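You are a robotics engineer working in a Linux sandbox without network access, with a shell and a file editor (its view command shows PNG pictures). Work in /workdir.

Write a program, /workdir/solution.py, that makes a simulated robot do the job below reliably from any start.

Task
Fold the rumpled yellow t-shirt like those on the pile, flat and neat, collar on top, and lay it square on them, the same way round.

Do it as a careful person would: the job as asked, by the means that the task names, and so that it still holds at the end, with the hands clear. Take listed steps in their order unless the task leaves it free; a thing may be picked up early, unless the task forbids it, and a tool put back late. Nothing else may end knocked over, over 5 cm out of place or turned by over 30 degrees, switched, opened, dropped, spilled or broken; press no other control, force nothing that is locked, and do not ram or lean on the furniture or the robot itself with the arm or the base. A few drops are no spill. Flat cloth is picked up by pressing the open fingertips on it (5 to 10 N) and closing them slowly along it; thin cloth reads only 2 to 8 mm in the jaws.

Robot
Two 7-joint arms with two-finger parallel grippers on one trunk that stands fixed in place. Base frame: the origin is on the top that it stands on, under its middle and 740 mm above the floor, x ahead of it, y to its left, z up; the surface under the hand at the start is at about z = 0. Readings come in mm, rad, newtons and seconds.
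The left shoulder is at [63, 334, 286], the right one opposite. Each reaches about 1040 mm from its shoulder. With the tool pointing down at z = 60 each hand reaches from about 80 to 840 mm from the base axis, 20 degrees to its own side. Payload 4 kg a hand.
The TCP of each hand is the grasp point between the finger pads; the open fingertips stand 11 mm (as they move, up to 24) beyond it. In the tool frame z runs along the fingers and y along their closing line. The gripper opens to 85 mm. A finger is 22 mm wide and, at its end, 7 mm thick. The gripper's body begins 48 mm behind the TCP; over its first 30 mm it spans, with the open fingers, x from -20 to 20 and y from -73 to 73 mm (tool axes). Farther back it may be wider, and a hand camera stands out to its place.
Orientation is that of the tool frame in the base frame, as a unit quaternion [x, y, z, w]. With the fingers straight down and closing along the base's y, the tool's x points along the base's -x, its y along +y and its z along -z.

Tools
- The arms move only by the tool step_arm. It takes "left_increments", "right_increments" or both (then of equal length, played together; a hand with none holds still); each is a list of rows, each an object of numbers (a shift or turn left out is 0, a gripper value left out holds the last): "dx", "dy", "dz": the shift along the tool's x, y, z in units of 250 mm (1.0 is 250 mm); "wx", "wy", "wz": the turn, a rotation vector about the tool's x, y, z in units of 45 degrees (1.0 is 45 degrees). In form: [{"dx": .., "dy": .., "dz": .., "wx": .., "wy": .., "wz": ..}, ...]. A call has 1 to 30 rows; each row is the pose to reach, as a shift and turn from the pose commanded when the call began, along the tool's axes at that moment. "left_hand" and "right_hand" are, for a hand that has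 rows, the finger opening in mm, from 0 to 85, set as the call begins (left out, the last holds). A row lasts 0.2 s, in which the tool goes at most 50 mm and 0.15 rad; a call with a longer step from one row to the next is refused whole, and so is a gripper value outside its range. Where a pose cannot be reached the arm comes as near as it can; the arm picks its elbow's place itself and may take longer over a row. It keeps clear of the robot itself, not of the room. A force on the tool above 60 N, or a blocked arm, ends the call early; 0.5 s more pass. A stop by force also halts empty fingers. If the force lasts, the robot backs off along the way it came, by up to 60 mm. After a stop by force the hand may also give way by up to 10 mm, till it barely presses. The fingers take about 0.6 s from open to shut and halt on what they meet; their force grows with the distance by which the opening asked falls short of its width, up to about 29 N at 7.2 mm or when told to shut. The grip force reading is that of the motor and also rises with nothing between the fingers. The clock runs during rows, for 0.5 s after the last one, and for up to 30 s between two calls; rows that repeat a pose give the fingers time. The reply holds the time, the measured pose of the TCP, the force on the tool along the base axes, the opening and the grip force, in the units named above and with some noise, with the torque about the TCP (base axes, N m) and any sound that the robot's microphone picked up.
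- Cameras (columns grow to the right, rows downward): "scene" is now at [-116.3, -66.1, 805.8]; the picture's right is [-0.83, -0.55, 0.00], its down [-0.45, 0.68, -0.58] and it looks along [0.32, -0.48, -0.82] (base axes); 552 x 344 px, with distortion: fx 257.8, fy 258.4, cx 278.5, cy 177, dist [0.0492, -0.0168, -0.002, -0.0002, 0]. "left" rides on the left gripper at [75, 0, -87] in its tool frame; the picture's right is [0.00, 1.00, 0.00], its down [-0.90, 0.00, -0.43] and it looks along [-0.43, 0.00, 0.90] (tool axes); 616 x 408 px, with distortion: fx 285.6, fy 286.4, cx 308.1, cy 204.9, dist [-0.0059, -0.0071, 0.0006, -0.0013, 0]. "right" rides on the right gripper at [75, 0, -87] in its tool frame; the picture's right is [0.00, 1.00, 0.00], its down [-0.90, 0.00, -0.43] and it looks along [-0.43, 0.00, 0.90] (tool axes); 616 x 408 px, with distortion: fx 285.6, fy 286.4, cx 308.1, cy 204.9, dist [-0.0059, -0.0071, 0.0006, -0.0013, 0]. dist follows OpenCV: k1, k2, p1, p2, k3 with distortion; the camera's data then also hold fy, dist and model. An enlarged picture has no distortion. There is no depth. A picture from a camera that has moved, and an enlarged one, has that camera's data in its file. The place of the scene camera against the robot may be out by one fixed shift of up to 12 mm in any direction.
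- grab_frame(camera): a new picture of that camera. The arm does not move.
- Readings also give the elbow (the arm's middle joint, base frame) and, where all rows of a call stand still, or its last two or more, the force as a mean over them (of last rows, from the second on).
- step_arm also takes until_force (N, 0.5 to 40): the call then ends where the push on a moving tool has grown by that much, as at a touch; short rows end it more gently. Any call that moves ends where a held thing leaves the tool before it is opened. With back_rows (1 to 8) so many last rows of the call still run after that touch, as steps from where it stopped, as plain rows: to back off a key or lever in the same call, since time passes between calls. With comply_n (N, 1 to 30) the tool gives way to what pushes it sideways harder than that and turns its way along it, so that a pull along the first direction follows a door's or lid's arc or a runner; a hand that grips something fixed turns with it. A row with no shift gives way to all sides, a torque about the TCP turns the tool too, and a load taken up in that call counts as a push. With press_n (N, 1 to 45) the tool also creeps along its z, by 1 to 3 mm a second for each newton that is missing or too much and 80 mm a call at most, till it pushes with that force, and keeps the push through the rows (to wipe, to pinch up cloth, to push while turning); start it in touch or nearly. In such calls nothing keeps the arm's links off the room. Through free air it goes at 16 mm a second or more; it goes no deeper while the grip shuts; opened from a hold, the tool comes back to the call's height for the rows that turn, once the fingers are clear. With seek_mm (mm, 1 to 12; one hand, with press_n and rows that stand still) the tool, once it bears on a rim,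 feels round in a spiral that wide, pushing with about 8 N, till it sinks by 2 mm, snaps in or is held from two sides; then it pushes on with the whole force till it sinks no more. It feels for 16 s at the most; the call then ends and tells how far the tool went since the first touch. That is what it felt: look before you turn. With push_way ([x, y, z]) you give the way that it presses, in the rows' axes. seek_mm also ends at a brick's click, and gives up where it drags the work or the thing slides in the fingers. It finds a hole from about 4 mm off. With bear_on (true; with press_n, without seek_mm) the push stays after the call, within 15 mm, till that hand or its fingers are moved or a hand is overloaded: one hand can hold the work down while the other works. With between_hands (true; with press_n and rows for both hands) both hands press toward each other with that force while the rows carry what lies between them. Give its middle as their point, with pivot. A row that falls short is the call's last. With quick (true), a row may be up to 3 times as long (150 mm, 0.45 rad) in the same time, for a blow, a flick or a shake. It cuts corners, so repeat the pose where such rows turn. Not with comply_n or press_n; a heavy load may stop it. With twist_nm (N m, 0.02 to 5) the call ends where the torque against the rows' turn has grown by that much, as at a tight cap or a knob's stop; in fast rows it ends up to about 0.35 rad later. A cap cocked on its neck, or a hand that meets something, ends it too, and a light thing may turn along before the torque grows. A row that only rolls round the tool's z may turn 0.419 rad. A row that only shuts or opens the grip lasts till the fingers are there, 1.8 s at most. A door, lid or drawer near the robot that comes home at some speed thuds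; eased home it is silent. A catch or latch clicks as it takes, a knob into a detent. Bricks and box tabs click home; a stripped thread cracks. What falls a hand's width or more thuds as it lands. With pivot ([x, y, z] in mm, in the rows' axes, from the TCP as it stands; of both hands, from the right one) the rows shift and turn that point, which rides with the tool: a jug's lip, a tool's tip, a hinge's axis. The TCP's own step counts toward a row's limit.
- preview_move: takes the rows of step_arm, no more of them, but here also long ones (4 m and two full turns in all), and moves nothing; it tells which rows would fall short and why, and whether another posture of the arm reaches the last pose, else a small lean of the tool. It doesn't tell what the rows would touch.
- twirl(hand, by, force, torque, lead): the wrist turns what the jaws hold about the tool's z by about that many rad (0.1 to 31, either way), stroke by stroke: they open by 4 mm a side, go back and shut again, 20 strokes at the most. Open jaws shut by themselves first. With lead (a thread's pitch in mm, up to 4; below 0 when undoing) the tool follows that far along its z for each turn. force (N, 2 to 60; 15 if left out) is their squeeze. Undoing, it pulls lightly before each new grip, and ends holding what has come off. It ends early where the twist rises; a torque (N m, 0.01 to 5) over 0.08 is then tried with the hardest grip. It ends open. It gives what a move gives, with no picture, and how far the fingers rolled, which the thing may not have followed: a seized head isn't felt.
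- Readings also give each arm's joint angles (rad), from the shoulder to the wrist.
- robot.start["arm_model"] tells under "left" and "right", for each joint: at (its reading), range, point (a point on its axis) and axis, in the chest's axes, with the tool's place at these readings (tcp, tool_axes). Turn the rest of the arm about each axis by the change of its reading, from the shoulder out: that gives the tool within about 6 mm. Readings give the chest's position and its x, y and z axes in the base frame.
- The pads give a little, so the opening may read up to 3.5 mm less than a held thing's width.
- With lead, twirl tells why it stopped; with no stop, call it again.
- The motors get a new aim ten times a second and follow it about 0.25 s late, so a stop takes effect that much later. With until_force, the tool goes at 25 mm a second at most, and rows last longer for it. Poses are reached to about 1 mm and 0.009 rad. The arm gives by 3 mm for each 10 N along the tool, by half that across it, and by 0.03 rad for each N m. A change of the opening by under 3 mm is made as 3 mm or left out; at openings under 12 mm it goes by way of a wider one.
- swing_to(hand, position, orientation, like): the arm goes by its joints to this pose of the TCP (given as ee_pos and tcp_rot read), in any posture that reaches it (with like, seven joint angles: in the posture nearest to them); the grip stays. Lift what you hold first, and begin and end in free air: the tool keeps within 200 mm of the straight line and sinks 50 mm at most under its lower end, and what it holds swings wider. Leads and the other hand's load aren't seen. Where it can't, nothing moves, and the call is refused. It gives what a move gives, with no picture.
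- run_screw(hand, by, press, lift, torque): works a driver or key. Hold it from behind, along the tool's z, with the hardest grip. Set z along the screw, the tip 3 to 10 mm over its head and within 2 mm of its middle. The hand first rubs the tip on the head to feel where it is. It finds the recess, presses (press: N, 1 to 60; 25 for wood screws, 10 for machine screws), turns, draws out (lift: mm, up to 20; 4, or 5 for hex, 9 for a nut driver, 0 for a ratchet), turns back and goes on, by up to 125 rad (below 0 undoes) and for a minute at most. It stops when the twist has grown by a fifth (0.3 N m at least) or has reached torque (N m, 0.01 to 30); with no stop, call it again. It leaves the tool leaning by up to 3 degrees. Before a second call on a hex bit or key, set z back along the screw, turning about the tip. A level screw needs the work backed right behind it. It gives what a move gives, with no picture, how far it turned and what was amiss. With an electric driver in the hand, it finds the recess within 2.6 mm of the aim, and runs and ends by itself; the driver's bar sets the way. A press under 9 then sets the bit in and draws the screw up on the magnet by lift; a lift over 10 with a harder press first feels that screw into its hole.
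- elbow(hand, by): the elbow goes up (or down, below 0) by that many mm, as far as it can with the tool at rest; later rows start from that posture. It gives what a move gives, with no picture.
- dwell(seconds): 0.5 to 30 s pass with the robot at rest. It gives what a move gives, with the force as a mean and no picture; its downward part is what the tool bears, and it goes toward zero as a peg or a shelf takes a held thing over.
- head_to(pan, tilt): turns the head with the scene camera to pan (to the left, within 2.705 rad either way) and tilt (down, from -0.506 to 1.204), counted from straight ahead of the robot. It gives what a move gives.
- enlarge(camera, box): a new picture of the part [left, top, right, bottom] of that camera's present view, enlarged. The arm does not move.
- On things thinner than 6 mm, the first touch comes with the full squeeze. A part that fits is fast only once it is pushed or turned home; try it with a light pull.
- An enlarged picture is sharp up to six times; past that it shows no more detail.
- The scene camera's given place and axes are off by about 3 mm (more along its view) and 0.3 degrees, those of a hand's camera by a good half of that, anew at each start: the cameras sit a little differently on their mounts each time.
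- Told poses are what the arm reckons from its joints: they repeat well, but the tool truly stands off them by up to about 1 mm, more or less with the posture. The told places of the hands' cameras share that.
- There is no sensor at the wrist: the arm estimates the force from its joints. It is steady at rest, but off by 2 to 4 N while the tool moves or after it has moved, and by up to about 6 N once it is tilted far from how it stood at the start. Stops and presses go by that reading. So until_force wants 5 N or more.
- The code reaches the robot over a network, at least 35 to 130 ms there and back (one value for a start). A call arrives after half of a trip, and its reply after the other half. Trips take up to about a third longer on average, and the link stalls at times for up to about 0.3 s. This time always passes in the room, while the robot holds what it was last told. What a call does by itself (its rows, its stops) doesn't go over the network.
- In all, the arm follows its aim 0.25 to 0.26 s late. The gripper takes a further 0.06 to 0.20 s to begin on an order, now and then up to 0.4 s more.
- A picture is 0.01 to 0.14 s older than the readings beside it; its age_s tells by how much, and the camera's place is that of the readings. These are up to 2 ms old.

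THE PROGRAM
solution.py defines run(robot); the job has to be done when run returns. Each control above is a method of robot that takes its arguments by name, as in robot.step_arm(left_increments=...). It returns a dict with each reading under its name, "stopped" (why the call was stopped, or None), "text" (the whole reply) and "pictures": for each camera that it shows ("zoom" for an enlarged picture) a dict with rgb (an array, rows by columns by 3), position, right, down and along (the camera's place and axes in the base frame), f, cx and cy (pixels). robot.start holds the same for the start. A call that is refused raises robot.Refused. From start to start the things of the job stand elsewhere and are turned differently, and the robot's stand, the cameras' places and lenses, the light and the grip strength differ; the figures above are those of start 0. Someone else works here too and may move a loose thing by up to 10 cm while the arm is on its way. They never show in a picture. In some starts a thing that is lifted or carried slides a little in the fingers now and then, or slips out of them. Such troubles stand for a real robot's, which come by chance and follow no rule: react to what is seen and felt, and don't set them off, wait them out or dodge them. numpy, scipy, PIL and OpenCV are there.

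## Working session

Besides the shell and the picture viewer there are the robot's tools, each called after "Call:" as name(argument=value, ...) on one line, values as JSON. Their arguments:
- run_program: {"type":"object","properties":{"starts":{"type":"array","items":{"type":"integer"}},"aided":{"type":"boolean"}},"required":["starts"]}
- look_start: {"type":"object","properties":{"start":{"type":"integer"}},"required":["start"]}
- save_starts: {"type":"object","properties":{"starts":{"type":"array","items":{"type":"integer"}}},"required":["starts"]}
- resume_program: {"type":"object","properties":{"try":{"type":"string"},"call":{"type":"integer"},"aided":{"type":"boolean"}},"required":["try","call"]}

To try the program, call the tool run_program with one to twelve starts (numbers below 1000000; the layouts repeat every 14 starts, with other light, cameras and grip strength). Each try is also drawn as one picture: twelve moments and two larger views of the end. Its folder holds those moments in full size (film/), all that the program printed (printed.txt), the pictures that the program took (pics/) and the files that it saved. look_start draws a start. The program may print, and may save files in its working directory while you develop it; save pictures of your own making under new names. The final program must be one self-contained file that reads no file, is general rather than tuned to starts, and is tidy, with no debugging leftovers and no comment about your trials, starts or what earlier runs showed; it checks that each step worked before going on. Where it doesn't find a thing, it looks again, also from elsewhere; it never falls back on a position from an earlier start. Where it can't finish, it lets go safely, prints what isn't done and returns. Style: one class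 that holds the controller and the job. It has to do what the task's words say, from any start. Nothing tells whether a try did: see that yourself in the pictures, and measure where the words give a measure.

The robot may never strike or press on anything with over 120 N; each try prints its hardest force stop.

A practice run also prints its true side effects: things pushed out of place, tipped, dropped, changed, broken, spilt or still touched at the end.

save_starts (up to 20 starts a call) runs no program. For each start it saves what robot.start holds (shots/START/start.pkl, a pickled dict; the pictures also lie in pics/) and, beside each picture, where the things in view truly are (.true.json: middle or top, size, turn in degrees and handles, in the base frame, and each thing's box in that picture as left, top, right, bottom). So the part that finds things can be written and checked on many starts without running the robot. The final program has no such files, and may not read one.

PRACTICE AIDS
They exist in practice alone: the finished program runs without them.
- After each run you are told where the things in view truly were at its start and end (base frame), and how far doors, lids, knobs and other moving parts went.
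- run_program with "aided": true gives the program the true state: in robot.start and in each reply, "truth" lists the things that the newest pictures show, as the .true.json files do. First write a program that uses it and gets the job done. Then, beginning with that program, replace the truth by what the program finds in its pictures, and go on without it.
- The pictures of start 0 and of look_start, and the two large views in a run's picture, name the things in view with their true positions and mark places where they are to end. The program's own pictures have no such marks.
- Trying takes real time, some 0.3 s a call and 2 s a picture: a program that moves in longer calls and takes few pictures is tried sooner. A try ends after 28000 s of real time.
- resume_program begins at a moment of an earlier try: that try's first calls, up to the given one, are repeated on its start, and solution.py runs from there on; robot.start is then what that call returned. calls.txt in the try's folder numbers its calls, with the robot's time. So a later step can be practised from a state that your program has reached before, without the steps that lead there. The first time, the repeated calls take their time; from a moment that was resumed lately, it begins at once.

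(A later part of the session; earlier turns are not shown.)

View /workdir/v/s.png

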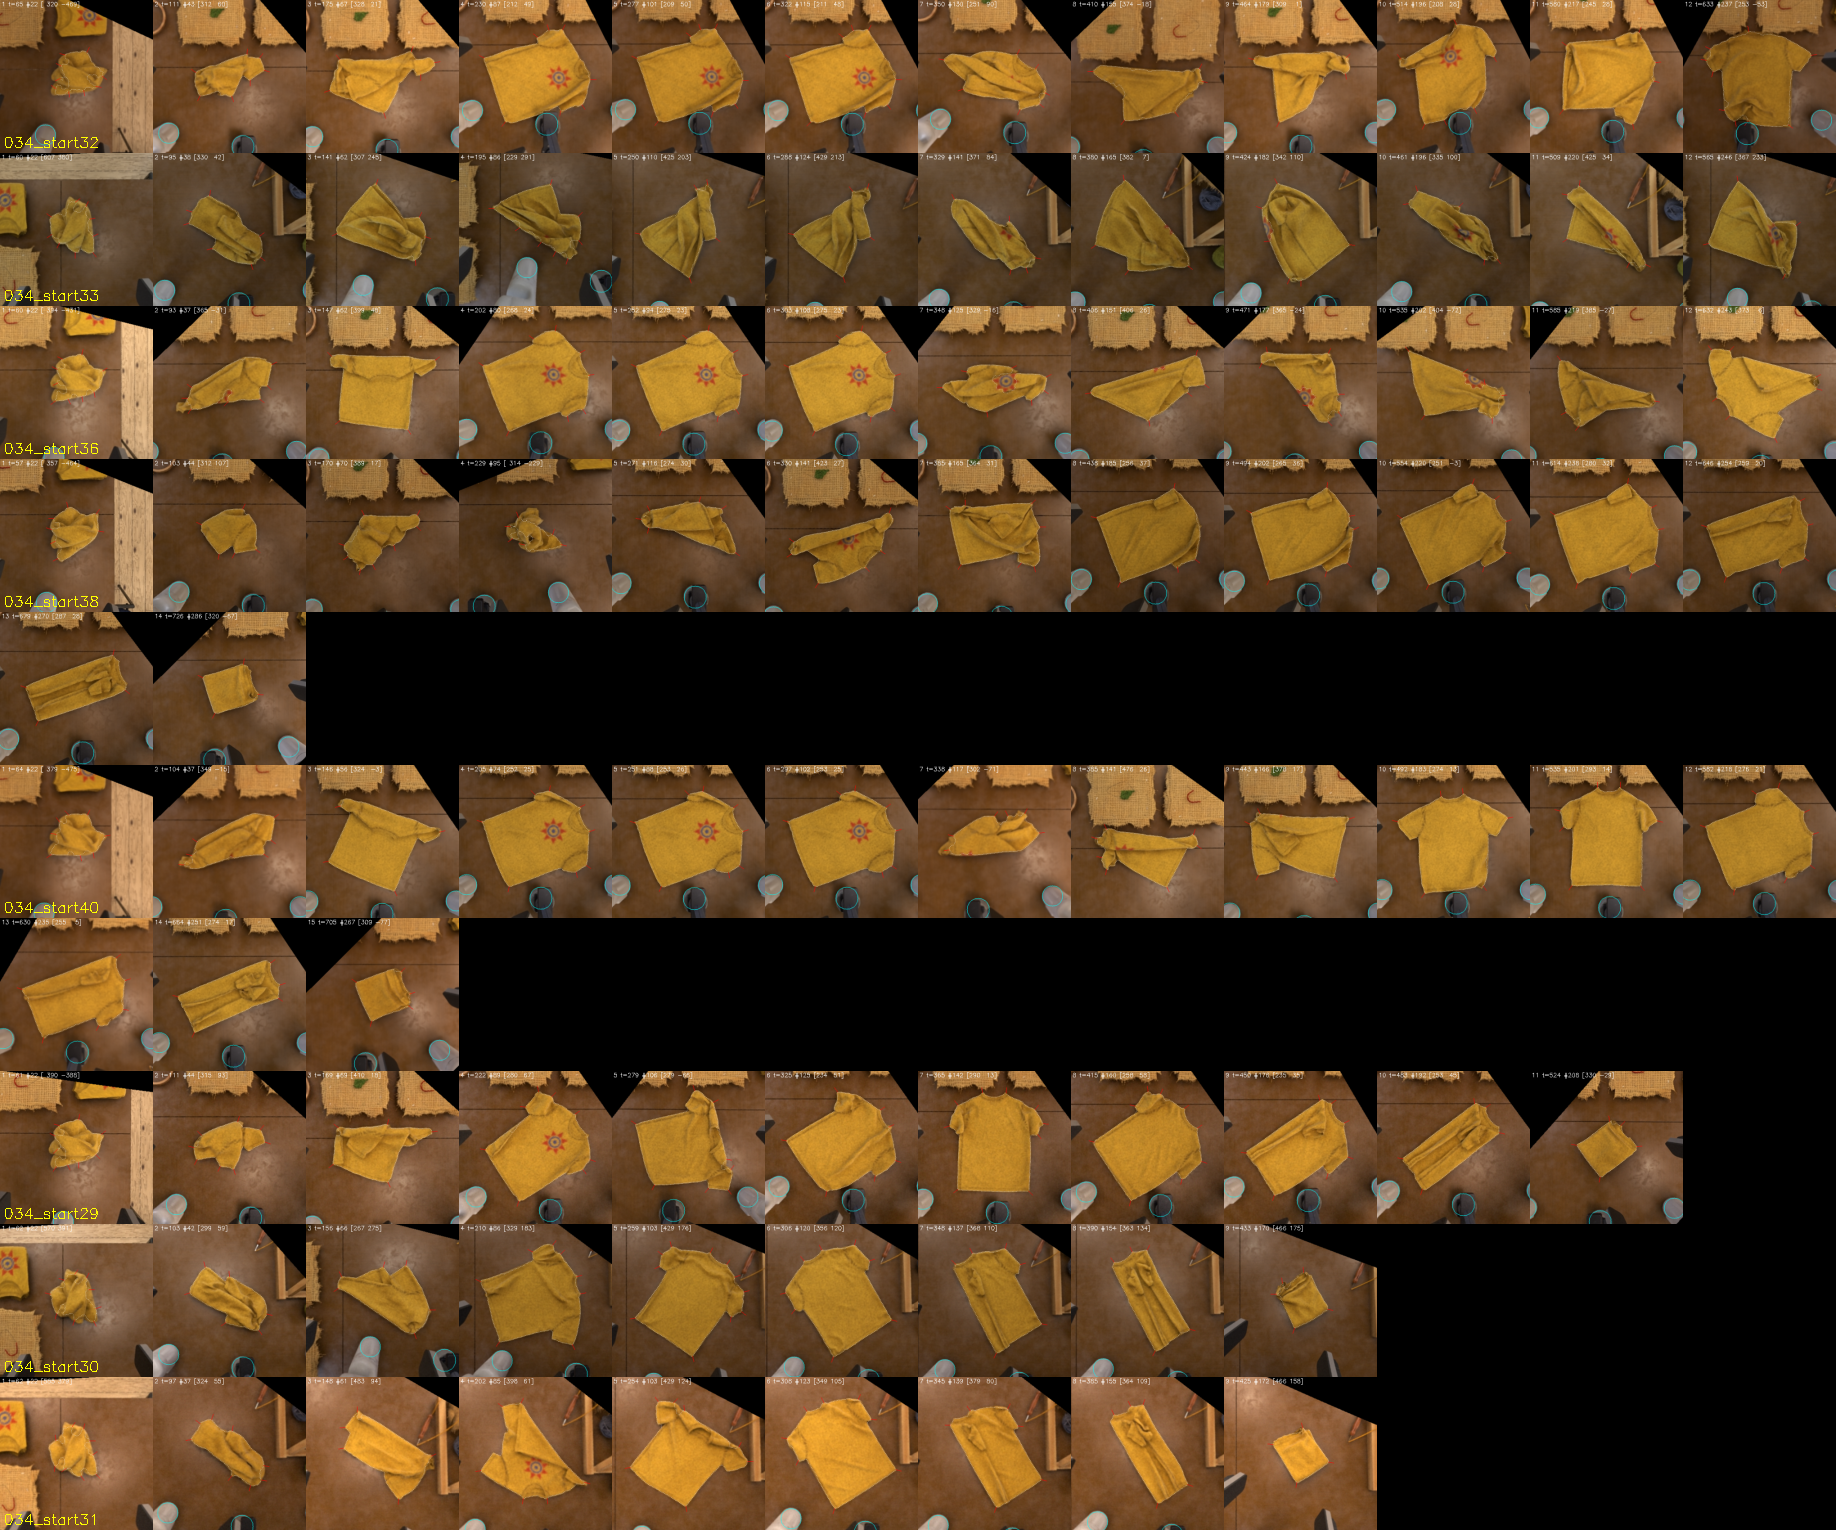

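```bash
cd /workdir; wc -l dev/core.py; sed -n 1,480p dev/core.py
```

```text
1327 dev/core.py
"""Folds a rumpled t-shirt and lays it on the pile of folded ones.

Lengths are in mm and angles in rad, in the base frame. A pose of a hand is
(x, y, z, yaw, lean x, lean y): the fingers point down and lean toward the lean
vector. A track is a list of (x, y, z, line), where line is the direction of the
jaws' closing line. On the shirt, v runs from the hem to the collar and u to the
left of that.
"""
import itertools
from contextlib import suppress
from types import SimpleNamespace

import cv2
import numpy as np
from scipy.optimize import minimize
from scipy.spatial.transform import Rotation

HANDS = ("left", "right")
SIDE = {"left": 1, "right": -1}
OTHER = {"left": "right", "right": "left"}
UPPER_ARM, FOREARM, TOOL = 420.8, 314.3, 309.5
DOWN = Rotation.from_quat([0, 1, 0, 0])
# Spheres that enclose the wrist, gripper and camera: tool x, tool z, radius.
TOOL_SPHERES = np.array([[0, -310, 46], [0, -245, 42], [0, -180, 46], [48, -190, 42],
                         [0, -115, 45], [72, -95, 28], [0, -60, 48], [0, -5, 33]], float)
RADII = np.array([48, 48, 48, 48, 48, 42, 42, *TOOL_SPHERES[:, 2]])
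# Upright cylinders to keep out of, round the post of the head: place, top, radius, weight.
HEAD_POST = [((0, 0), 450, 55, 2), ((0, 0), 450, 42, 14), ((-45, 0), 900, 50, 10)]
LEANS = np.array([(a, b) for a in np.arange(-6, 7) * 0.15 for b in np.arange(-6, 7) * 0.15
                  if np.hypot(a, b) < 0.91])
FINGERTIP = 20        # how far the pinched cloth is beyond the TCP
PUSH_Z = 18           # height of the TCP with the open fingers against the lowest shirt of the pile
TOUCH_Z = 28          # height of the TCP with the fingertips just over the table
PARKED = 0.6          # how far outward an idle arm is turned
PERCH_Z = 540         # height at which the arms pass over whatever stands on the table
LOW, TALL = 60, 440   # least and greatest height assumed for whatever stands on the table
FEASIBLE = 150        # highest cost of a plan that is carried out
LIFTS = 14            # most lifts spent on spreading the shirt out, in one attempt
ATTEMPTS = 3
# What a lift was: by which parts the shirt was taken, whether it then went onto the working place.
TIP, PAIR, SHOULDERS, HEM, HEM_TO_WORK, MISHAP = "tip", "pair", "shoulders", "hem", "hem to work", "mishap"

CELL, ORIGIN, GRID = 2.0, np.array([-250.0, -1000.0]), (700, 1000)

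HALF_BODY, LENGTH = 158, 430
HALF_SHIRT = [(HALF_BODY, 0), (HALF_BODY, 250), (195, 237), (240, 325), (150, 385), (55, 430), (0, 420)]


def unit(angle):
    return np.stack([np.cos(angle), np.sin(angle)], -1)


def bearing(vector):
    return np.arctan2(vector[..., 1], vector[..., 0])


def wrap(angle, period=2 * np.pi):
    return (angle + period / 2) % period - period / 2


def norm(vector):
    vector = np.asarray(vector)
    return np.sqrt(np.einsum("...i,...i", vector, vector))


def excess(value):
    """Cost of overstepping a limit by so many mm."""
    return (np.maximum(value, 0) / 10) ** 2


def rotation(pose):
    return Rotation.from_rotvec([pose[5], -pose[4], 0]) * Rotation.from_rotvec([0, 0, pose[3]]) * DOWN


def to_table(frame, points):
    """Points (u, v) of a frame (x, y, direction of v) in the base frame."""
    points = np.asarray(points, float)
    return frame[:2] + points[..., :1] * unit(frame[2] + np.pi / 2) + points[..., 1:] * unit(frame[2])


def to_frame(frame, points):
    return (np.asarray(points) - frame[:2]) @ np.array([unit(frame[2] + np.pi / 2), unit(frame[2])]).T


def sample(grid, points):
    """Values of a map of the table at these points."""
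    cells = ((np.asarray(points)[..., :2] - ORIGIN) / CELL).astype(np.float32)
    flat = cells.reshape(1, -1, 2) if cells.ndim < 3 else cells
    return cv2.remap(grid, flat, None, cv2.INTER_LINEAR, borderMode=cv2.BORDER_REPLICATE).reshape(cells.shape[:-1])


def disc(radius):
    size = 2 * int(round(radius / CELL)) + 1
    return cv2.getStructuringElement(cv2.MORPH_ELLIPSE, (size, size))


def depth_map(mask):
    """Distance to the edge of a mask: positive inside, negative outside."""
    mask = mask.astype(np.uint8)
    return CELL * (cv2.distanceTransform(mask, cv2.DIST_L2, 5) - cv2.distanceTransform(1 - mask, cv2.DIST_L2, 5))


class Trouble(Exception):
    """A step did not go as planned."""


class ShirtFolder:
    def __init__(self, robot):
        self.robot = robot
        self.reply = robot.dwell(seconds=0.5)
        model, chest = robot.start["arm_model"], np.array(self.reply["chest position"])
        self.shoulder = {h: chest + [*model[h]["point"][0][:2], model[h]["point"][1][2]] for h in HANDS}
        self.cells = ORIGIN + CELL * np.stack(np.meshgrid(*map(np.arange, GRID)), -1)
        self.lanes = None         # distance to the nearest thing on the table, other than the shirts
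        self.room = np.full(GRID[::-1], 1000, np.float32)     # the same, counting the pile
        self.floor_cost = None    # how unfit each place is for the shirt
        self.pile = None
        self.way_back = []        # frames through which the pile has been slid
        self.laden = False        # whether the shirt may be on the pile
        self.shirt_at = None
        self.work = None
        self.work_middle = None
        self.released = None
        self.random = np.random.default_rng(0)
        self.pose = {}
        self.read_poses(HANDS)

    # ------------------------------------------------------------------ planning

    def azimuth(self, hand, point):
        return bearing(np.asarray(point)[..., :2] - self.shoulder[hand][:2])

    def nearer_hand(self, point):
        return min(HANDS, key=lambda h: norm(point - self.shoulder[h][:2]))

    def posture(self, hand, poses, tall=TALL):
        """Enclosing spheres, cost and joint angles of the elbow-up arm, for each of the poses."""
        point, yaw, leans = poses[:, :3], poses[:, 3], poses[:, 4:]
        tilt = Rotation.from_rotvec(np.c_[leans[:, 1], -leans[:, 0], np.zeros(len(leans))])
        tool_z, tool_x = tilt.apply([0, 0, -1]), tilt.apply(np.c_[-unit(yaw), np.zeros(len(leans))])
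        shoulder, wrist = self.shoulder[hand], point - TOOL * tool_z
        reach, radius, azimuth = norm(wrist - shoulder), norm((wrist - shoulder)[:, :2]), self.azimuth(hand, wrist)
        rise = np.arctan2(wrist[:, 2] - shoulder[2], radius) + np.arccos(np.clip(
            (reach ** 2 + UPPER_ARM ** 2 - FOREARM ** 2) / (2 * UPPER_ARM * reach), -1, 1))
        upper = np.c_[unit(azimuth) * np.cos(rise)[:, None], np.sin(rise)]
        elbow = shoulder + UPPER_ARM * upper
        fore = (wrist - elbow) / norm(wrist - elbow)[:, None]
        hinge, level_hinge = np.cross(fore, tool_z), np.c_[unit(azimuth + np.pi / 2), np.zeros(len(leans))]
        bend = np.arccos(np.clip((fore * tool_z).sum(1), -1, 1))
        twist = np.arctan2((np.cross(level_hinge, hinge) * fore).sum(1), (level_hinge * hinge).sum(1))
        roll = np.arctan2((tool_x * hinge).sum(1), (tool_x * np.cross(tool_z, hinge)).sum(1))
        plain_roll = yaw - azimuth - np.pi
        roll = plain_roll + wrap(roll - plain_roll)

        spheres = np.stack([shoulder + upper * UPPER_ARM * k for k in (0, 0.25, 0.5, 0.75, 1)]
                           + [elbow + (wrist - elbow) * k for k in (0.33, 0.67)]
                           + [point + x * tool_x + z * tool_z for x, z, _ in TOOL_SPHERES], 1)
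        height = spheres[..., 2]
        room = np.maximum(sample(self.room, spheres), 0)
        cost = 0.2 * excess(25 + RADII - np.hypot(room, np.maximum(height - tall, 0)))[:, 2:].sum(1)
        cost += 25 * excess(8 + RADII[-1] - np.hypot(room[:, -1], np.maximum(height[:, -1] - min(tall, LOW), 0)))
        cost += excess(RADII + 8 - height)[:, :-1].sum(1)
        for place, top, width, weight in [*HEAD_POST, *((self.shoulder[h][:2], 300, 70, 2) for h in HANDS)]:
            gap = np.hypot(norm(spheres[:, 5:, :2] - place), np.maximum(height[:, 5:] - top, 0)) - RADII[5:] - width
            cost += weight * excess(-gap).sum(1)
        cost += 3 * (excess(262 - reach) + excess(reach - 715) + 12 * excess(reach - 726) + excess(90 - radius)
                     + excess(300 * (bend - 1.88)) + excess(300 * (abs(roll) - 2.7)))
        cost += 3 * excess(170 - norm(point[:, :2] - self.shoulder[OTHER[hand]][:2]))
        cost += excess(200 * (0.25 - bend)) + excess(50 * (abs(twist) - 1.2)) + 3 * norm(leans) ** 2
        sign = -SIDE[hand]
        joints = np.c_[sign * azimuth, np.pi / 2 - rise, np.zeros(len(leans)),
                       np.arccos(np.clip((upper * fore).sum(1), -1, 1)), -sign * twist, bend, sign * roll]
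        return spheres.astype(np.float32), cost, joints

    def choices(self, hand, track, holding, tall):
        """For each usable way round of the jaws: the best leans at every point of the track."""
        if holding:
            turns = [track[0, 3] + np.pi / 2 + np.pi * round((self.pose[hand][3] - track[0, 3] - np.pi / 2) / np.pi)]
        else:
            ideal = self.azimuth(hand, track[len(track) // 2]) + np.pi - (track[len(track) // 2, 3] - track[0, 3])
            first = ideal + wrap(track[0, 3] + np.pi / 2 - ideal, np.pi)
            turns = [first, first - np.copysign(np.pi, first - ideal)]
        leans = []
        for line, *fixed in track[:, 3:]:
            along, across = (np.arange(-10, 11)[:, None] * 0.07 if np.isnan(lean) else np.array([[lean]]) for lean in fixed)
            leans.append(LEANS if np.isnan(fixed).all() else along * unit(line) + across * unit(line + np.pi / 2))
        if holding:
            leans[0] = self.pose[hand][None, 4:]
        counts = [len(options) for options in leans]
        found = []
        for turn in turns:
            poses = np.c_[np.repeat(track[:, :4] + [0, 0, 0, turn - track[0, 3]], counts, 0), np.concatenate(leans)]
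            poses[:, :2] -= FINGERTIP * poses[:, 4:]
            # Near the end of the wrist's range the jaws lag behind, and the cloth takes the twist.
            roll = poses[:, 3] - self.azimuth(hand, poses) - np.pi
            lag = roll - np.clip(roll, -2.5, 2.5)
            lag[0] *= not holding
            poses[:, 3] -= lag
            spheres, cost, _ = self.posture(hand, poses, tall)
            cost += 14 * lag ** 2
            steps = []
            for part in np.split(np.arange(len(poses)), np.cumsum(counts)[:-1]):
                best = part[np.argsort(cost[part])[:36]]
                steps.append(SimpleNamespace(poses=poses[best], spheres=spheres[best], cost=cost[best]))
            found.append((sum(step.cost[0] for step in steps), steps))
        least = min(total for total, _ in found)
        return [steps for total, steps in found if total < least + 30]

    @staticmethod
    def crowding(first, second):
        """Cost of the two arms' nearness, for every pair of their postures."""
        a, b = first.transpose(1, 0, 2), second.transpose(1, 0, 2)
        bound_a, bound_b = (RADII + norm(arm - arm[:, :1]).max(1) for arm in (a, b))
        i, j = np.nonzero(norm(a[:, None, 0] - b[:, 0]) < bound_a[:, None] + bound_b + 70)
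        squared = norm(a)[i, :, None] ** 2 + norm(b)[j, None] ** 2 - 2 * a[i] @ b[j].transpose(0, 2, 1)
        gap = (np.sqrt(abs(squared)) - np.float32(RADII[i] + RADII[j])[:, None, None]).min(0, initial=70)
        return 0.15 * excess(70 - gap) + 4 * excess(30 - gap)

    def plan(self, tracks, holding=False, tall=TALL):
        """Picks yaws and leans along the tracks, so that the arms reach and keep clear.

        A point of a track may go on with a fixed lean along the closing line and one across it.
        The plan holds its cost, the hands' poses, and where among these the points are.
        """
        hands = list(tracks)
        keys = np.array([[(*point, np.nan, np.nan)[:6] for point in tracks[h]] for h in hands], float)
        parts = np.ceil(np.maximum(norm(np.diff(keys[..., :3], axis=1)) / 110,
                                   abs(np.diff(keys[..., 3], axis=1)) / 0.6).max(0) + 1e-6).astype(int)
        marks = np.r_[0, np.cumsum(parts)]
        options = [self.choices(h, np.c_[tuple(np.interp(np.arange(marks[-1] + 1), marks, c) for c in key.T)], holding, tall)
                   for h, key in zip(hands, keys)]
        idle = OTHER[hands[0]]
        parked = self.posture(idle, self.perch_pose(idle, SIDE[idle] * PARKED)[None])[0]
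        best = None
        for arms in itertools.product(*options):
            total, history = 0, []
            for i, steps in enumerate(zip(*arms)):
                if i:
                    sources = []
                    for axis, (arm, step) in enumerate(zip(arms, steps)):
                        change = 12 * norm(step.poses[:, None, 4:] - arm[i - 1].poses[:, 4:]) ** 2
                        moved = np.moveaxis(total, axis, -1)[..., None, :] + change
                        sources.append(np.moveaxis(moved.argmin(-1), -1, axis))
                        total = np.moveaxis(moved.min(-1), -1, axis)
                    history.append(sources)
                if len(steps) == 1:
                    total = total + steps[0].cost + self.crowding(steps[0].spheres, parked)[:, 0]
                else:
                    total = total + steps[0].cost[:, None] + steps[1].cost + self.crowding(steps[0].spheres, steps[1].spheres)
            if best is None or total.min() < best[0].min():
                best = total, history, arms
        total, history, arms = best
        picks = [list(np.unravel_index(total.argmin(), total.shape))]
        for sources in reversed(history):
            pick = list(picks[0])
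            for axis in reversed(range(len(hands))):
                pick[axis] = sources[axis][tuple(pick)]
            picks.insert(0, pick)
        poses = {h: np.array([step.poses[pick[k]] for step, pick in zip(arms[k], picks)]) for k, h in enumerate(hands)}
        return SimpleNamespace(cost=float(total.min()), poses=poses, marks=marks)

    def way_up(self, hand, start):
        """Track from a point near the table to the arm's perch, high up beside its shoulder."""
        x, y, z, line = start[:4]
        radius = norm(np.array([x, y]) - self.shoulder[hand][:2])
        outward = unit(self.azimuth(hand, start))
        high = self.shoulder[hand][:2] + max(radius, 230) * outward
        return [(x, y, z + 80, line), (*high, max(z + 80, np.clip(1250 - 1.3 * radius, 150, 490)), line),
                (*(self.shoulder[hand][:2] + 190 * outward), PERCH_Z, line)]

    def plan_visit(self, tracks, tilt=0.0, leave=True, tall=TALL):
        """Plans tracks that begin with a pinch, with the way there from the perches and back."""
        whole = {}
        for h, (first, *rest) in tracks.items():
            over, *higher = self.way_up(h, first)
            leans = (-tilt, *first[5:])
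            whole[h] = [*higher[::-1], (*over, *leans), (*first[:4], *leans), *rest,
                        *(self.way_up(h, [first, *rest][-1]) if leave else [])]
        return self.plan(whole, tall=tall)

    # -------------------------------------------------------------------- moving

    def command(self, tool, **arguments):
        try:
            self.reply = getattr(self.robot, tool)(**arguments)
        except self.robot.Refused as refusal:
            raise Trouble(f"the robot refused {tool}") from refusal

    def read_poses(self, hands):
        for h in hands:
            turn, place = Rotation.from_quat(self.reply[h + "_tcp_rot"]), np.array(self.reply[h + "_ee_pos"])
            along = turn.apply([0, 0, 1])
            lean = along[:2] / np.sinc(np.arccos(np.clip(-along[2], -1, 1)) / np.pi)
            yaw = (Rotation.from_rotvec([lean[1], -lean[0], 0]).inv() * turn * DOWN.inv()).as_rotvec()[2]
            near = self.pose[h][3] if h in self.pose else (
                self.azimuth(h, place) + np.pi - SIDE[h] * self.reply[h + "_joint angles"][6])
            self.pose[h] = np.array([*place, near + wrap(yaw - near), *lean])

    def here(self, hand):
        pose = self.pose[hand]
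        return np.array([*(pose[:2] + FINGERTIP * pose[4:]), pose[2], pose[3] - np.pi / 2])

    def step(self, rows, opening=None, **options):
        """One call of step_arm through these poses; tells whether the hands got to the last."""
        for h, poses in rows.items():
            back = rotation(self.pose[h]).inv()
            options[h + "_increments"] = [
                dict(zip(("dx", "dy", "dz", "wx", "wy", "wz"),
                         map(float, (*back.apply(pose[:3] - self.pose[h][:3]) / 250,
                                     *(back * rotation(pose)).as_rotvec() / (np.pi / 4))))) for pose in poses]
            if opening is not None:
                options[h + "_hand"] = float(opening)
        self.command("step_arm", **options)
        limit = 8 if "out of reach" in self.reply["text"] else 40
        arrived = not self.reply["stopped"] and all(
            norm(self.reply[h + "_ee_pos"] - poses[-1][:3]) < limit
            and (Rotation.from_quat(self.reply[h + "_tcp_rot"]).inv() * rotation(poses[-1])).magnitude() < limit / 130
            for h, poses in rows.items())
        self.pose.update({h: np.array(poses[-1]) for h, poses in rows.items()})
        if not arrived or "press_n" in options:
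            self.read_poses(rows)
        return arrived

    def follow(self, poses, stride=46, opening=None):
        """Moves the hands together through these poses, stride mm a row."""
        hands = list(poses)
        ahead = np.array([poses[h] for h in hands], float)
        options = {"quick": True} if stride > 50 else {}
        setbacks = 0
        while True:
            path = np.concatenate([np.array([self.pose[h] for h in hands])[:, None], ahead], 1)
            legs = np.diff(path, axis=1)
            turn = abs(legs[..., 3]) + norm(legs[..., 4:])
            clock = np.r_[0, np.cumsum(np.maximum(norm(legs[..., :3]) / stride,
                                                  turn / (0.38 if options else 0.14)).max(0) + 1e-6)]
            times = np.linspace(0, clock[-1], int(clock[-1]) + 2)[1:31]
            rows = {h: np.c_[tuple(np.interp(times, clock, c) for c in path[k].T)] for k, h in enumerate(hands)}
            if self.step(rows, opening, **options):
                reached = times[-1]
            else:
                setbacks += 1
                if "left the tool" in self.reply["text"]:
                    raise Trouble("the shirt slipped out of the fingers")
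                if setbacks > 2 or max(norm(np.array(self.reply[h + "_ft_force"])) for h in hands) > 25:
                    raise Trouble("an arm was held up")
                reached = times[np.argmin(sum(norm(rows[h][:, :3] - self.pose[h][:3]) for h in hands))] - 0.5
            ahead = ahead[:, clock[1:] > reached + 1e-9]
            if not ahead.shape[1]:
                return

    def carry_out(self, plan, first, last, stride=46, opening=None):
        """Follows a plan from one point of its tracks to another."""
        span = slice(plan.marks[first] + 1, plan.marks[last] + 1)
        self.follow({h: poses[span] for h, poses in plan.poses.items()}, stride, opening)

    def stay(self, hands, rows=1, opening=None, **options):
        self.step({h: [self.pose[h]] * rows for h in hands}, opening, **options)

    def swing(self, hand, pose):
        self.command("swing_to", hand=hand, position=pose[:3].tolist(), orientation=rotation(pose).as_quat().tolist(),
                     like=self.posture(hand, pose[None])[2][0].tolist())
        self.pose[hand] = pose.copy()
        if self.reply["stopped"] or norm(self.reply[hand + "_ee_pos"] - pose[:3]) > 25:
            del self.pose[hand]
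            self.read_poses([hand])
            raise Trouble(f"the {hand} arm was held up")

    def perch_pose(self, hand, azimuth):
        return np.array([*(self.shoulder[hand][:2] + 190 * unit(azimuth)), PERCH_Z, azimuth + np.pi, *(0.35 * unit(azimuth))])

    def park(self, hand, outward=PARKED):
        pose = self.perch_pose(hand, SIDE[hand] * outward)
        if abs(pose - self.pose[hand]).max() > 1:
            self.swing(hand, pose)

    def withdraw(self):
        """Takes both hands up to their perches from wherever they are."""
        tracks = {}
        for h in HANDS:
            track = self.way_up(h, self.here(h))
            tracks[h] = [self.here(h), *([track[-1]] * 3 if self.pose[h][2] > 480 else track)]
        self.carry_out(self.plan(tracks, holding=True), 0, -1)

    def holds(self, hand):
        return 0.6 < self.reply[hand + "_width"] < 18

    def approach(self, plan, opening, wary):
        """Goes down to the first point of a visit; if wary, feeling for anything in the way."""
        hands = list(plan.poses)
        if len(hands) == 1:
            self.park(OTHER[hands[0]])
        for h in hands:
            self.swing(h, plan.poses[h][0])
        self.carry_out(plan, 0, 2, 110, opening)
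        low = {h: plan.poses[h][plan.marks[3]] for h in hands}
        if wary:
            self.follow({h: [0.7 * self.pose[h] + 0.3 * low[h]] for h in hands}, 20)
            self.step({h: np.linspace(self.pose[h], low[h], 9)[1:] for h in hands}, until_force=9)
            if self.pose[hands[0]][2] > low[hands[0]][2] + 12:
                spot = min(low.values(), key=lambda pose: sample(self.room, pose))[:2]
                self.room = np.minimum(self.room, np.float32(norm(self.cells - spot)))
                raise Trouble("something is in the way of the fingers")
        else:
            self.carry_out(plan, 2, 3, 35)

    def pinch(self, plan, opening):
        """Gathers the cloth at the first point of a visit."""
        hands = list(plan.poses)
        self.approach(plan, opening, min(sample(self.room, poses[plan.marks[3]]) for poses in plan.poses.values()) < 55)
        self.stay(hands, 3, press_n=7)
        for _ in range(5):
            before = {h: self.reply[h + "_width"] for h in hands}
            self.stay(hands, 2, opening=0, press_n=7)
            if all(self.reply[h + "_gripper_force"] > 14 or self.reply[h + "_width"] < 9
                   or before[h] - self.reply[h + "_width"] < 0.5 for h in hands):
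                break
        if min(self.reply[h + "_gripper_force"] for h in hands) < 14:
            self.step({h: [self.pose[h] + [0, 0, 5, 0, 0, 0]] * 3 for h in hands})
        if not all(self.holds(h) for h in hands):
            raise Trouble("a pinch did not catch the cloth")

    def release(self, plan, opening=26):
        """Lets go at the end of a plan's tracks and returns to the perches."""
        self.released = np.array([self.pose[h][:2] for h in plan.poses])
        self.stay(plan.poses, 2, opening)
        self.carry_out(plan, -4, -3, 35)
        self.carry_out(plan, -3, -1, 110)

    def let_go(self):
        """Puts down whatever is held, opens both hands and withdraws them."""
        self.read_poses(HANDS)
        hands = [h for h in HANDS if self.holds(h) and self.pose[h][2] > 130]
        if hands:
            low = {h: [self.here(h), [*self.here(h)[:2], 125, self.here(h)[3]]] for h in hands}
            plan = self.plan(low, holding=True)
            if plan.cost < FEASIBLE:
                with suppress(Trouble):
                    self.carry_out(plan, 0, 1)
        self.stay(HANDS, 2, 40)
        try:
            self.withdraw()
        except Trouble:
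            for h in sorted(HANDS, key=lambda h: -self.pose[h][2]):
                self.park(h)

    # -------------------------------------------------------------------- seeing

    def picture(self, camera):
        return self.robot.grab_frame(camera=camera)["pictures"][camera]

    def overhead(self, picture, height):
        """The picture as a map of the level plane at this height, and the cells that it covers."""
        rays = (np.dstack([self.cells, np.full(GRID[::-1], height)]) - picture["position"]) @ np.array(
            [picture["right"], picture["down"], picture["along"]]).T
        x, y = (rays[..., k] / np.maximum(rays[..., 2], 1) for k in (0, 1))
        k1, k2, p1, p2, k3 = picture.get("dist", [0] * 5)
        r2 = np.minimum(x * x + y * y, 2.5)
        gain = 1 + r2 * (k1 + r2 * (k2 + r2 * k3))
        column = picture["f"] * (x * gain + 2 * p1 * x * y + p2 * (r2 + 2 * x * x)) + picture["cx"]
        row = picture.get("fy", picture["f"]) * (y * gain + p1 * (r2 + 2 * y * y) + 2 * p2 * x * y) + picture["cy"]
        rgb = np.asarray(picture["rgb"], np.float32)
        seen = (rays[..., 2] > 1) & (column > 0) & (column < rgb.shape[1] - 1) & (row > 0) & (row < rgb.shape[0] - 1)
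        view = cv2.remap(rgb, column.astype(np.float32), row.astype(np.float32), cv2.INTER_LINEAR)
        return view * seen[..., None], seen

    def yellow_things(self, picture, height, without=None):
        """The large patches of yellow cloth in a picture, largest first."""
        view, seen = self.overhead(picture, height)
        red, green, blue = cv2.split(np.log(cv2.GaussianBlur(view, (0, 0), 0.7) + 12))
        yellowness = (green - blue - 0.5 * (red - green) + 0.25 * (green - 5)) * (red > green + 0.04)
        level = cv2.erode(cv2.GaussianBlur(yellowness, (0, 0), 3), disc(20)).max()
        if level < 0.58:
            return []
        yellow = (yellowness > max(0.5, level - 0.25)) & (cv2.erode(seen.astype(np.uint8), disc(4)) > 0)
        if without is not None:
            yellow &= ~without
        yellow = cv2.morphologyEx(yellow.astype(np.uint8), cv2.MORPH_OPEN, disc(3))
        if not yellow.any():
            return []
        hue = 2 * green - red - blue
```

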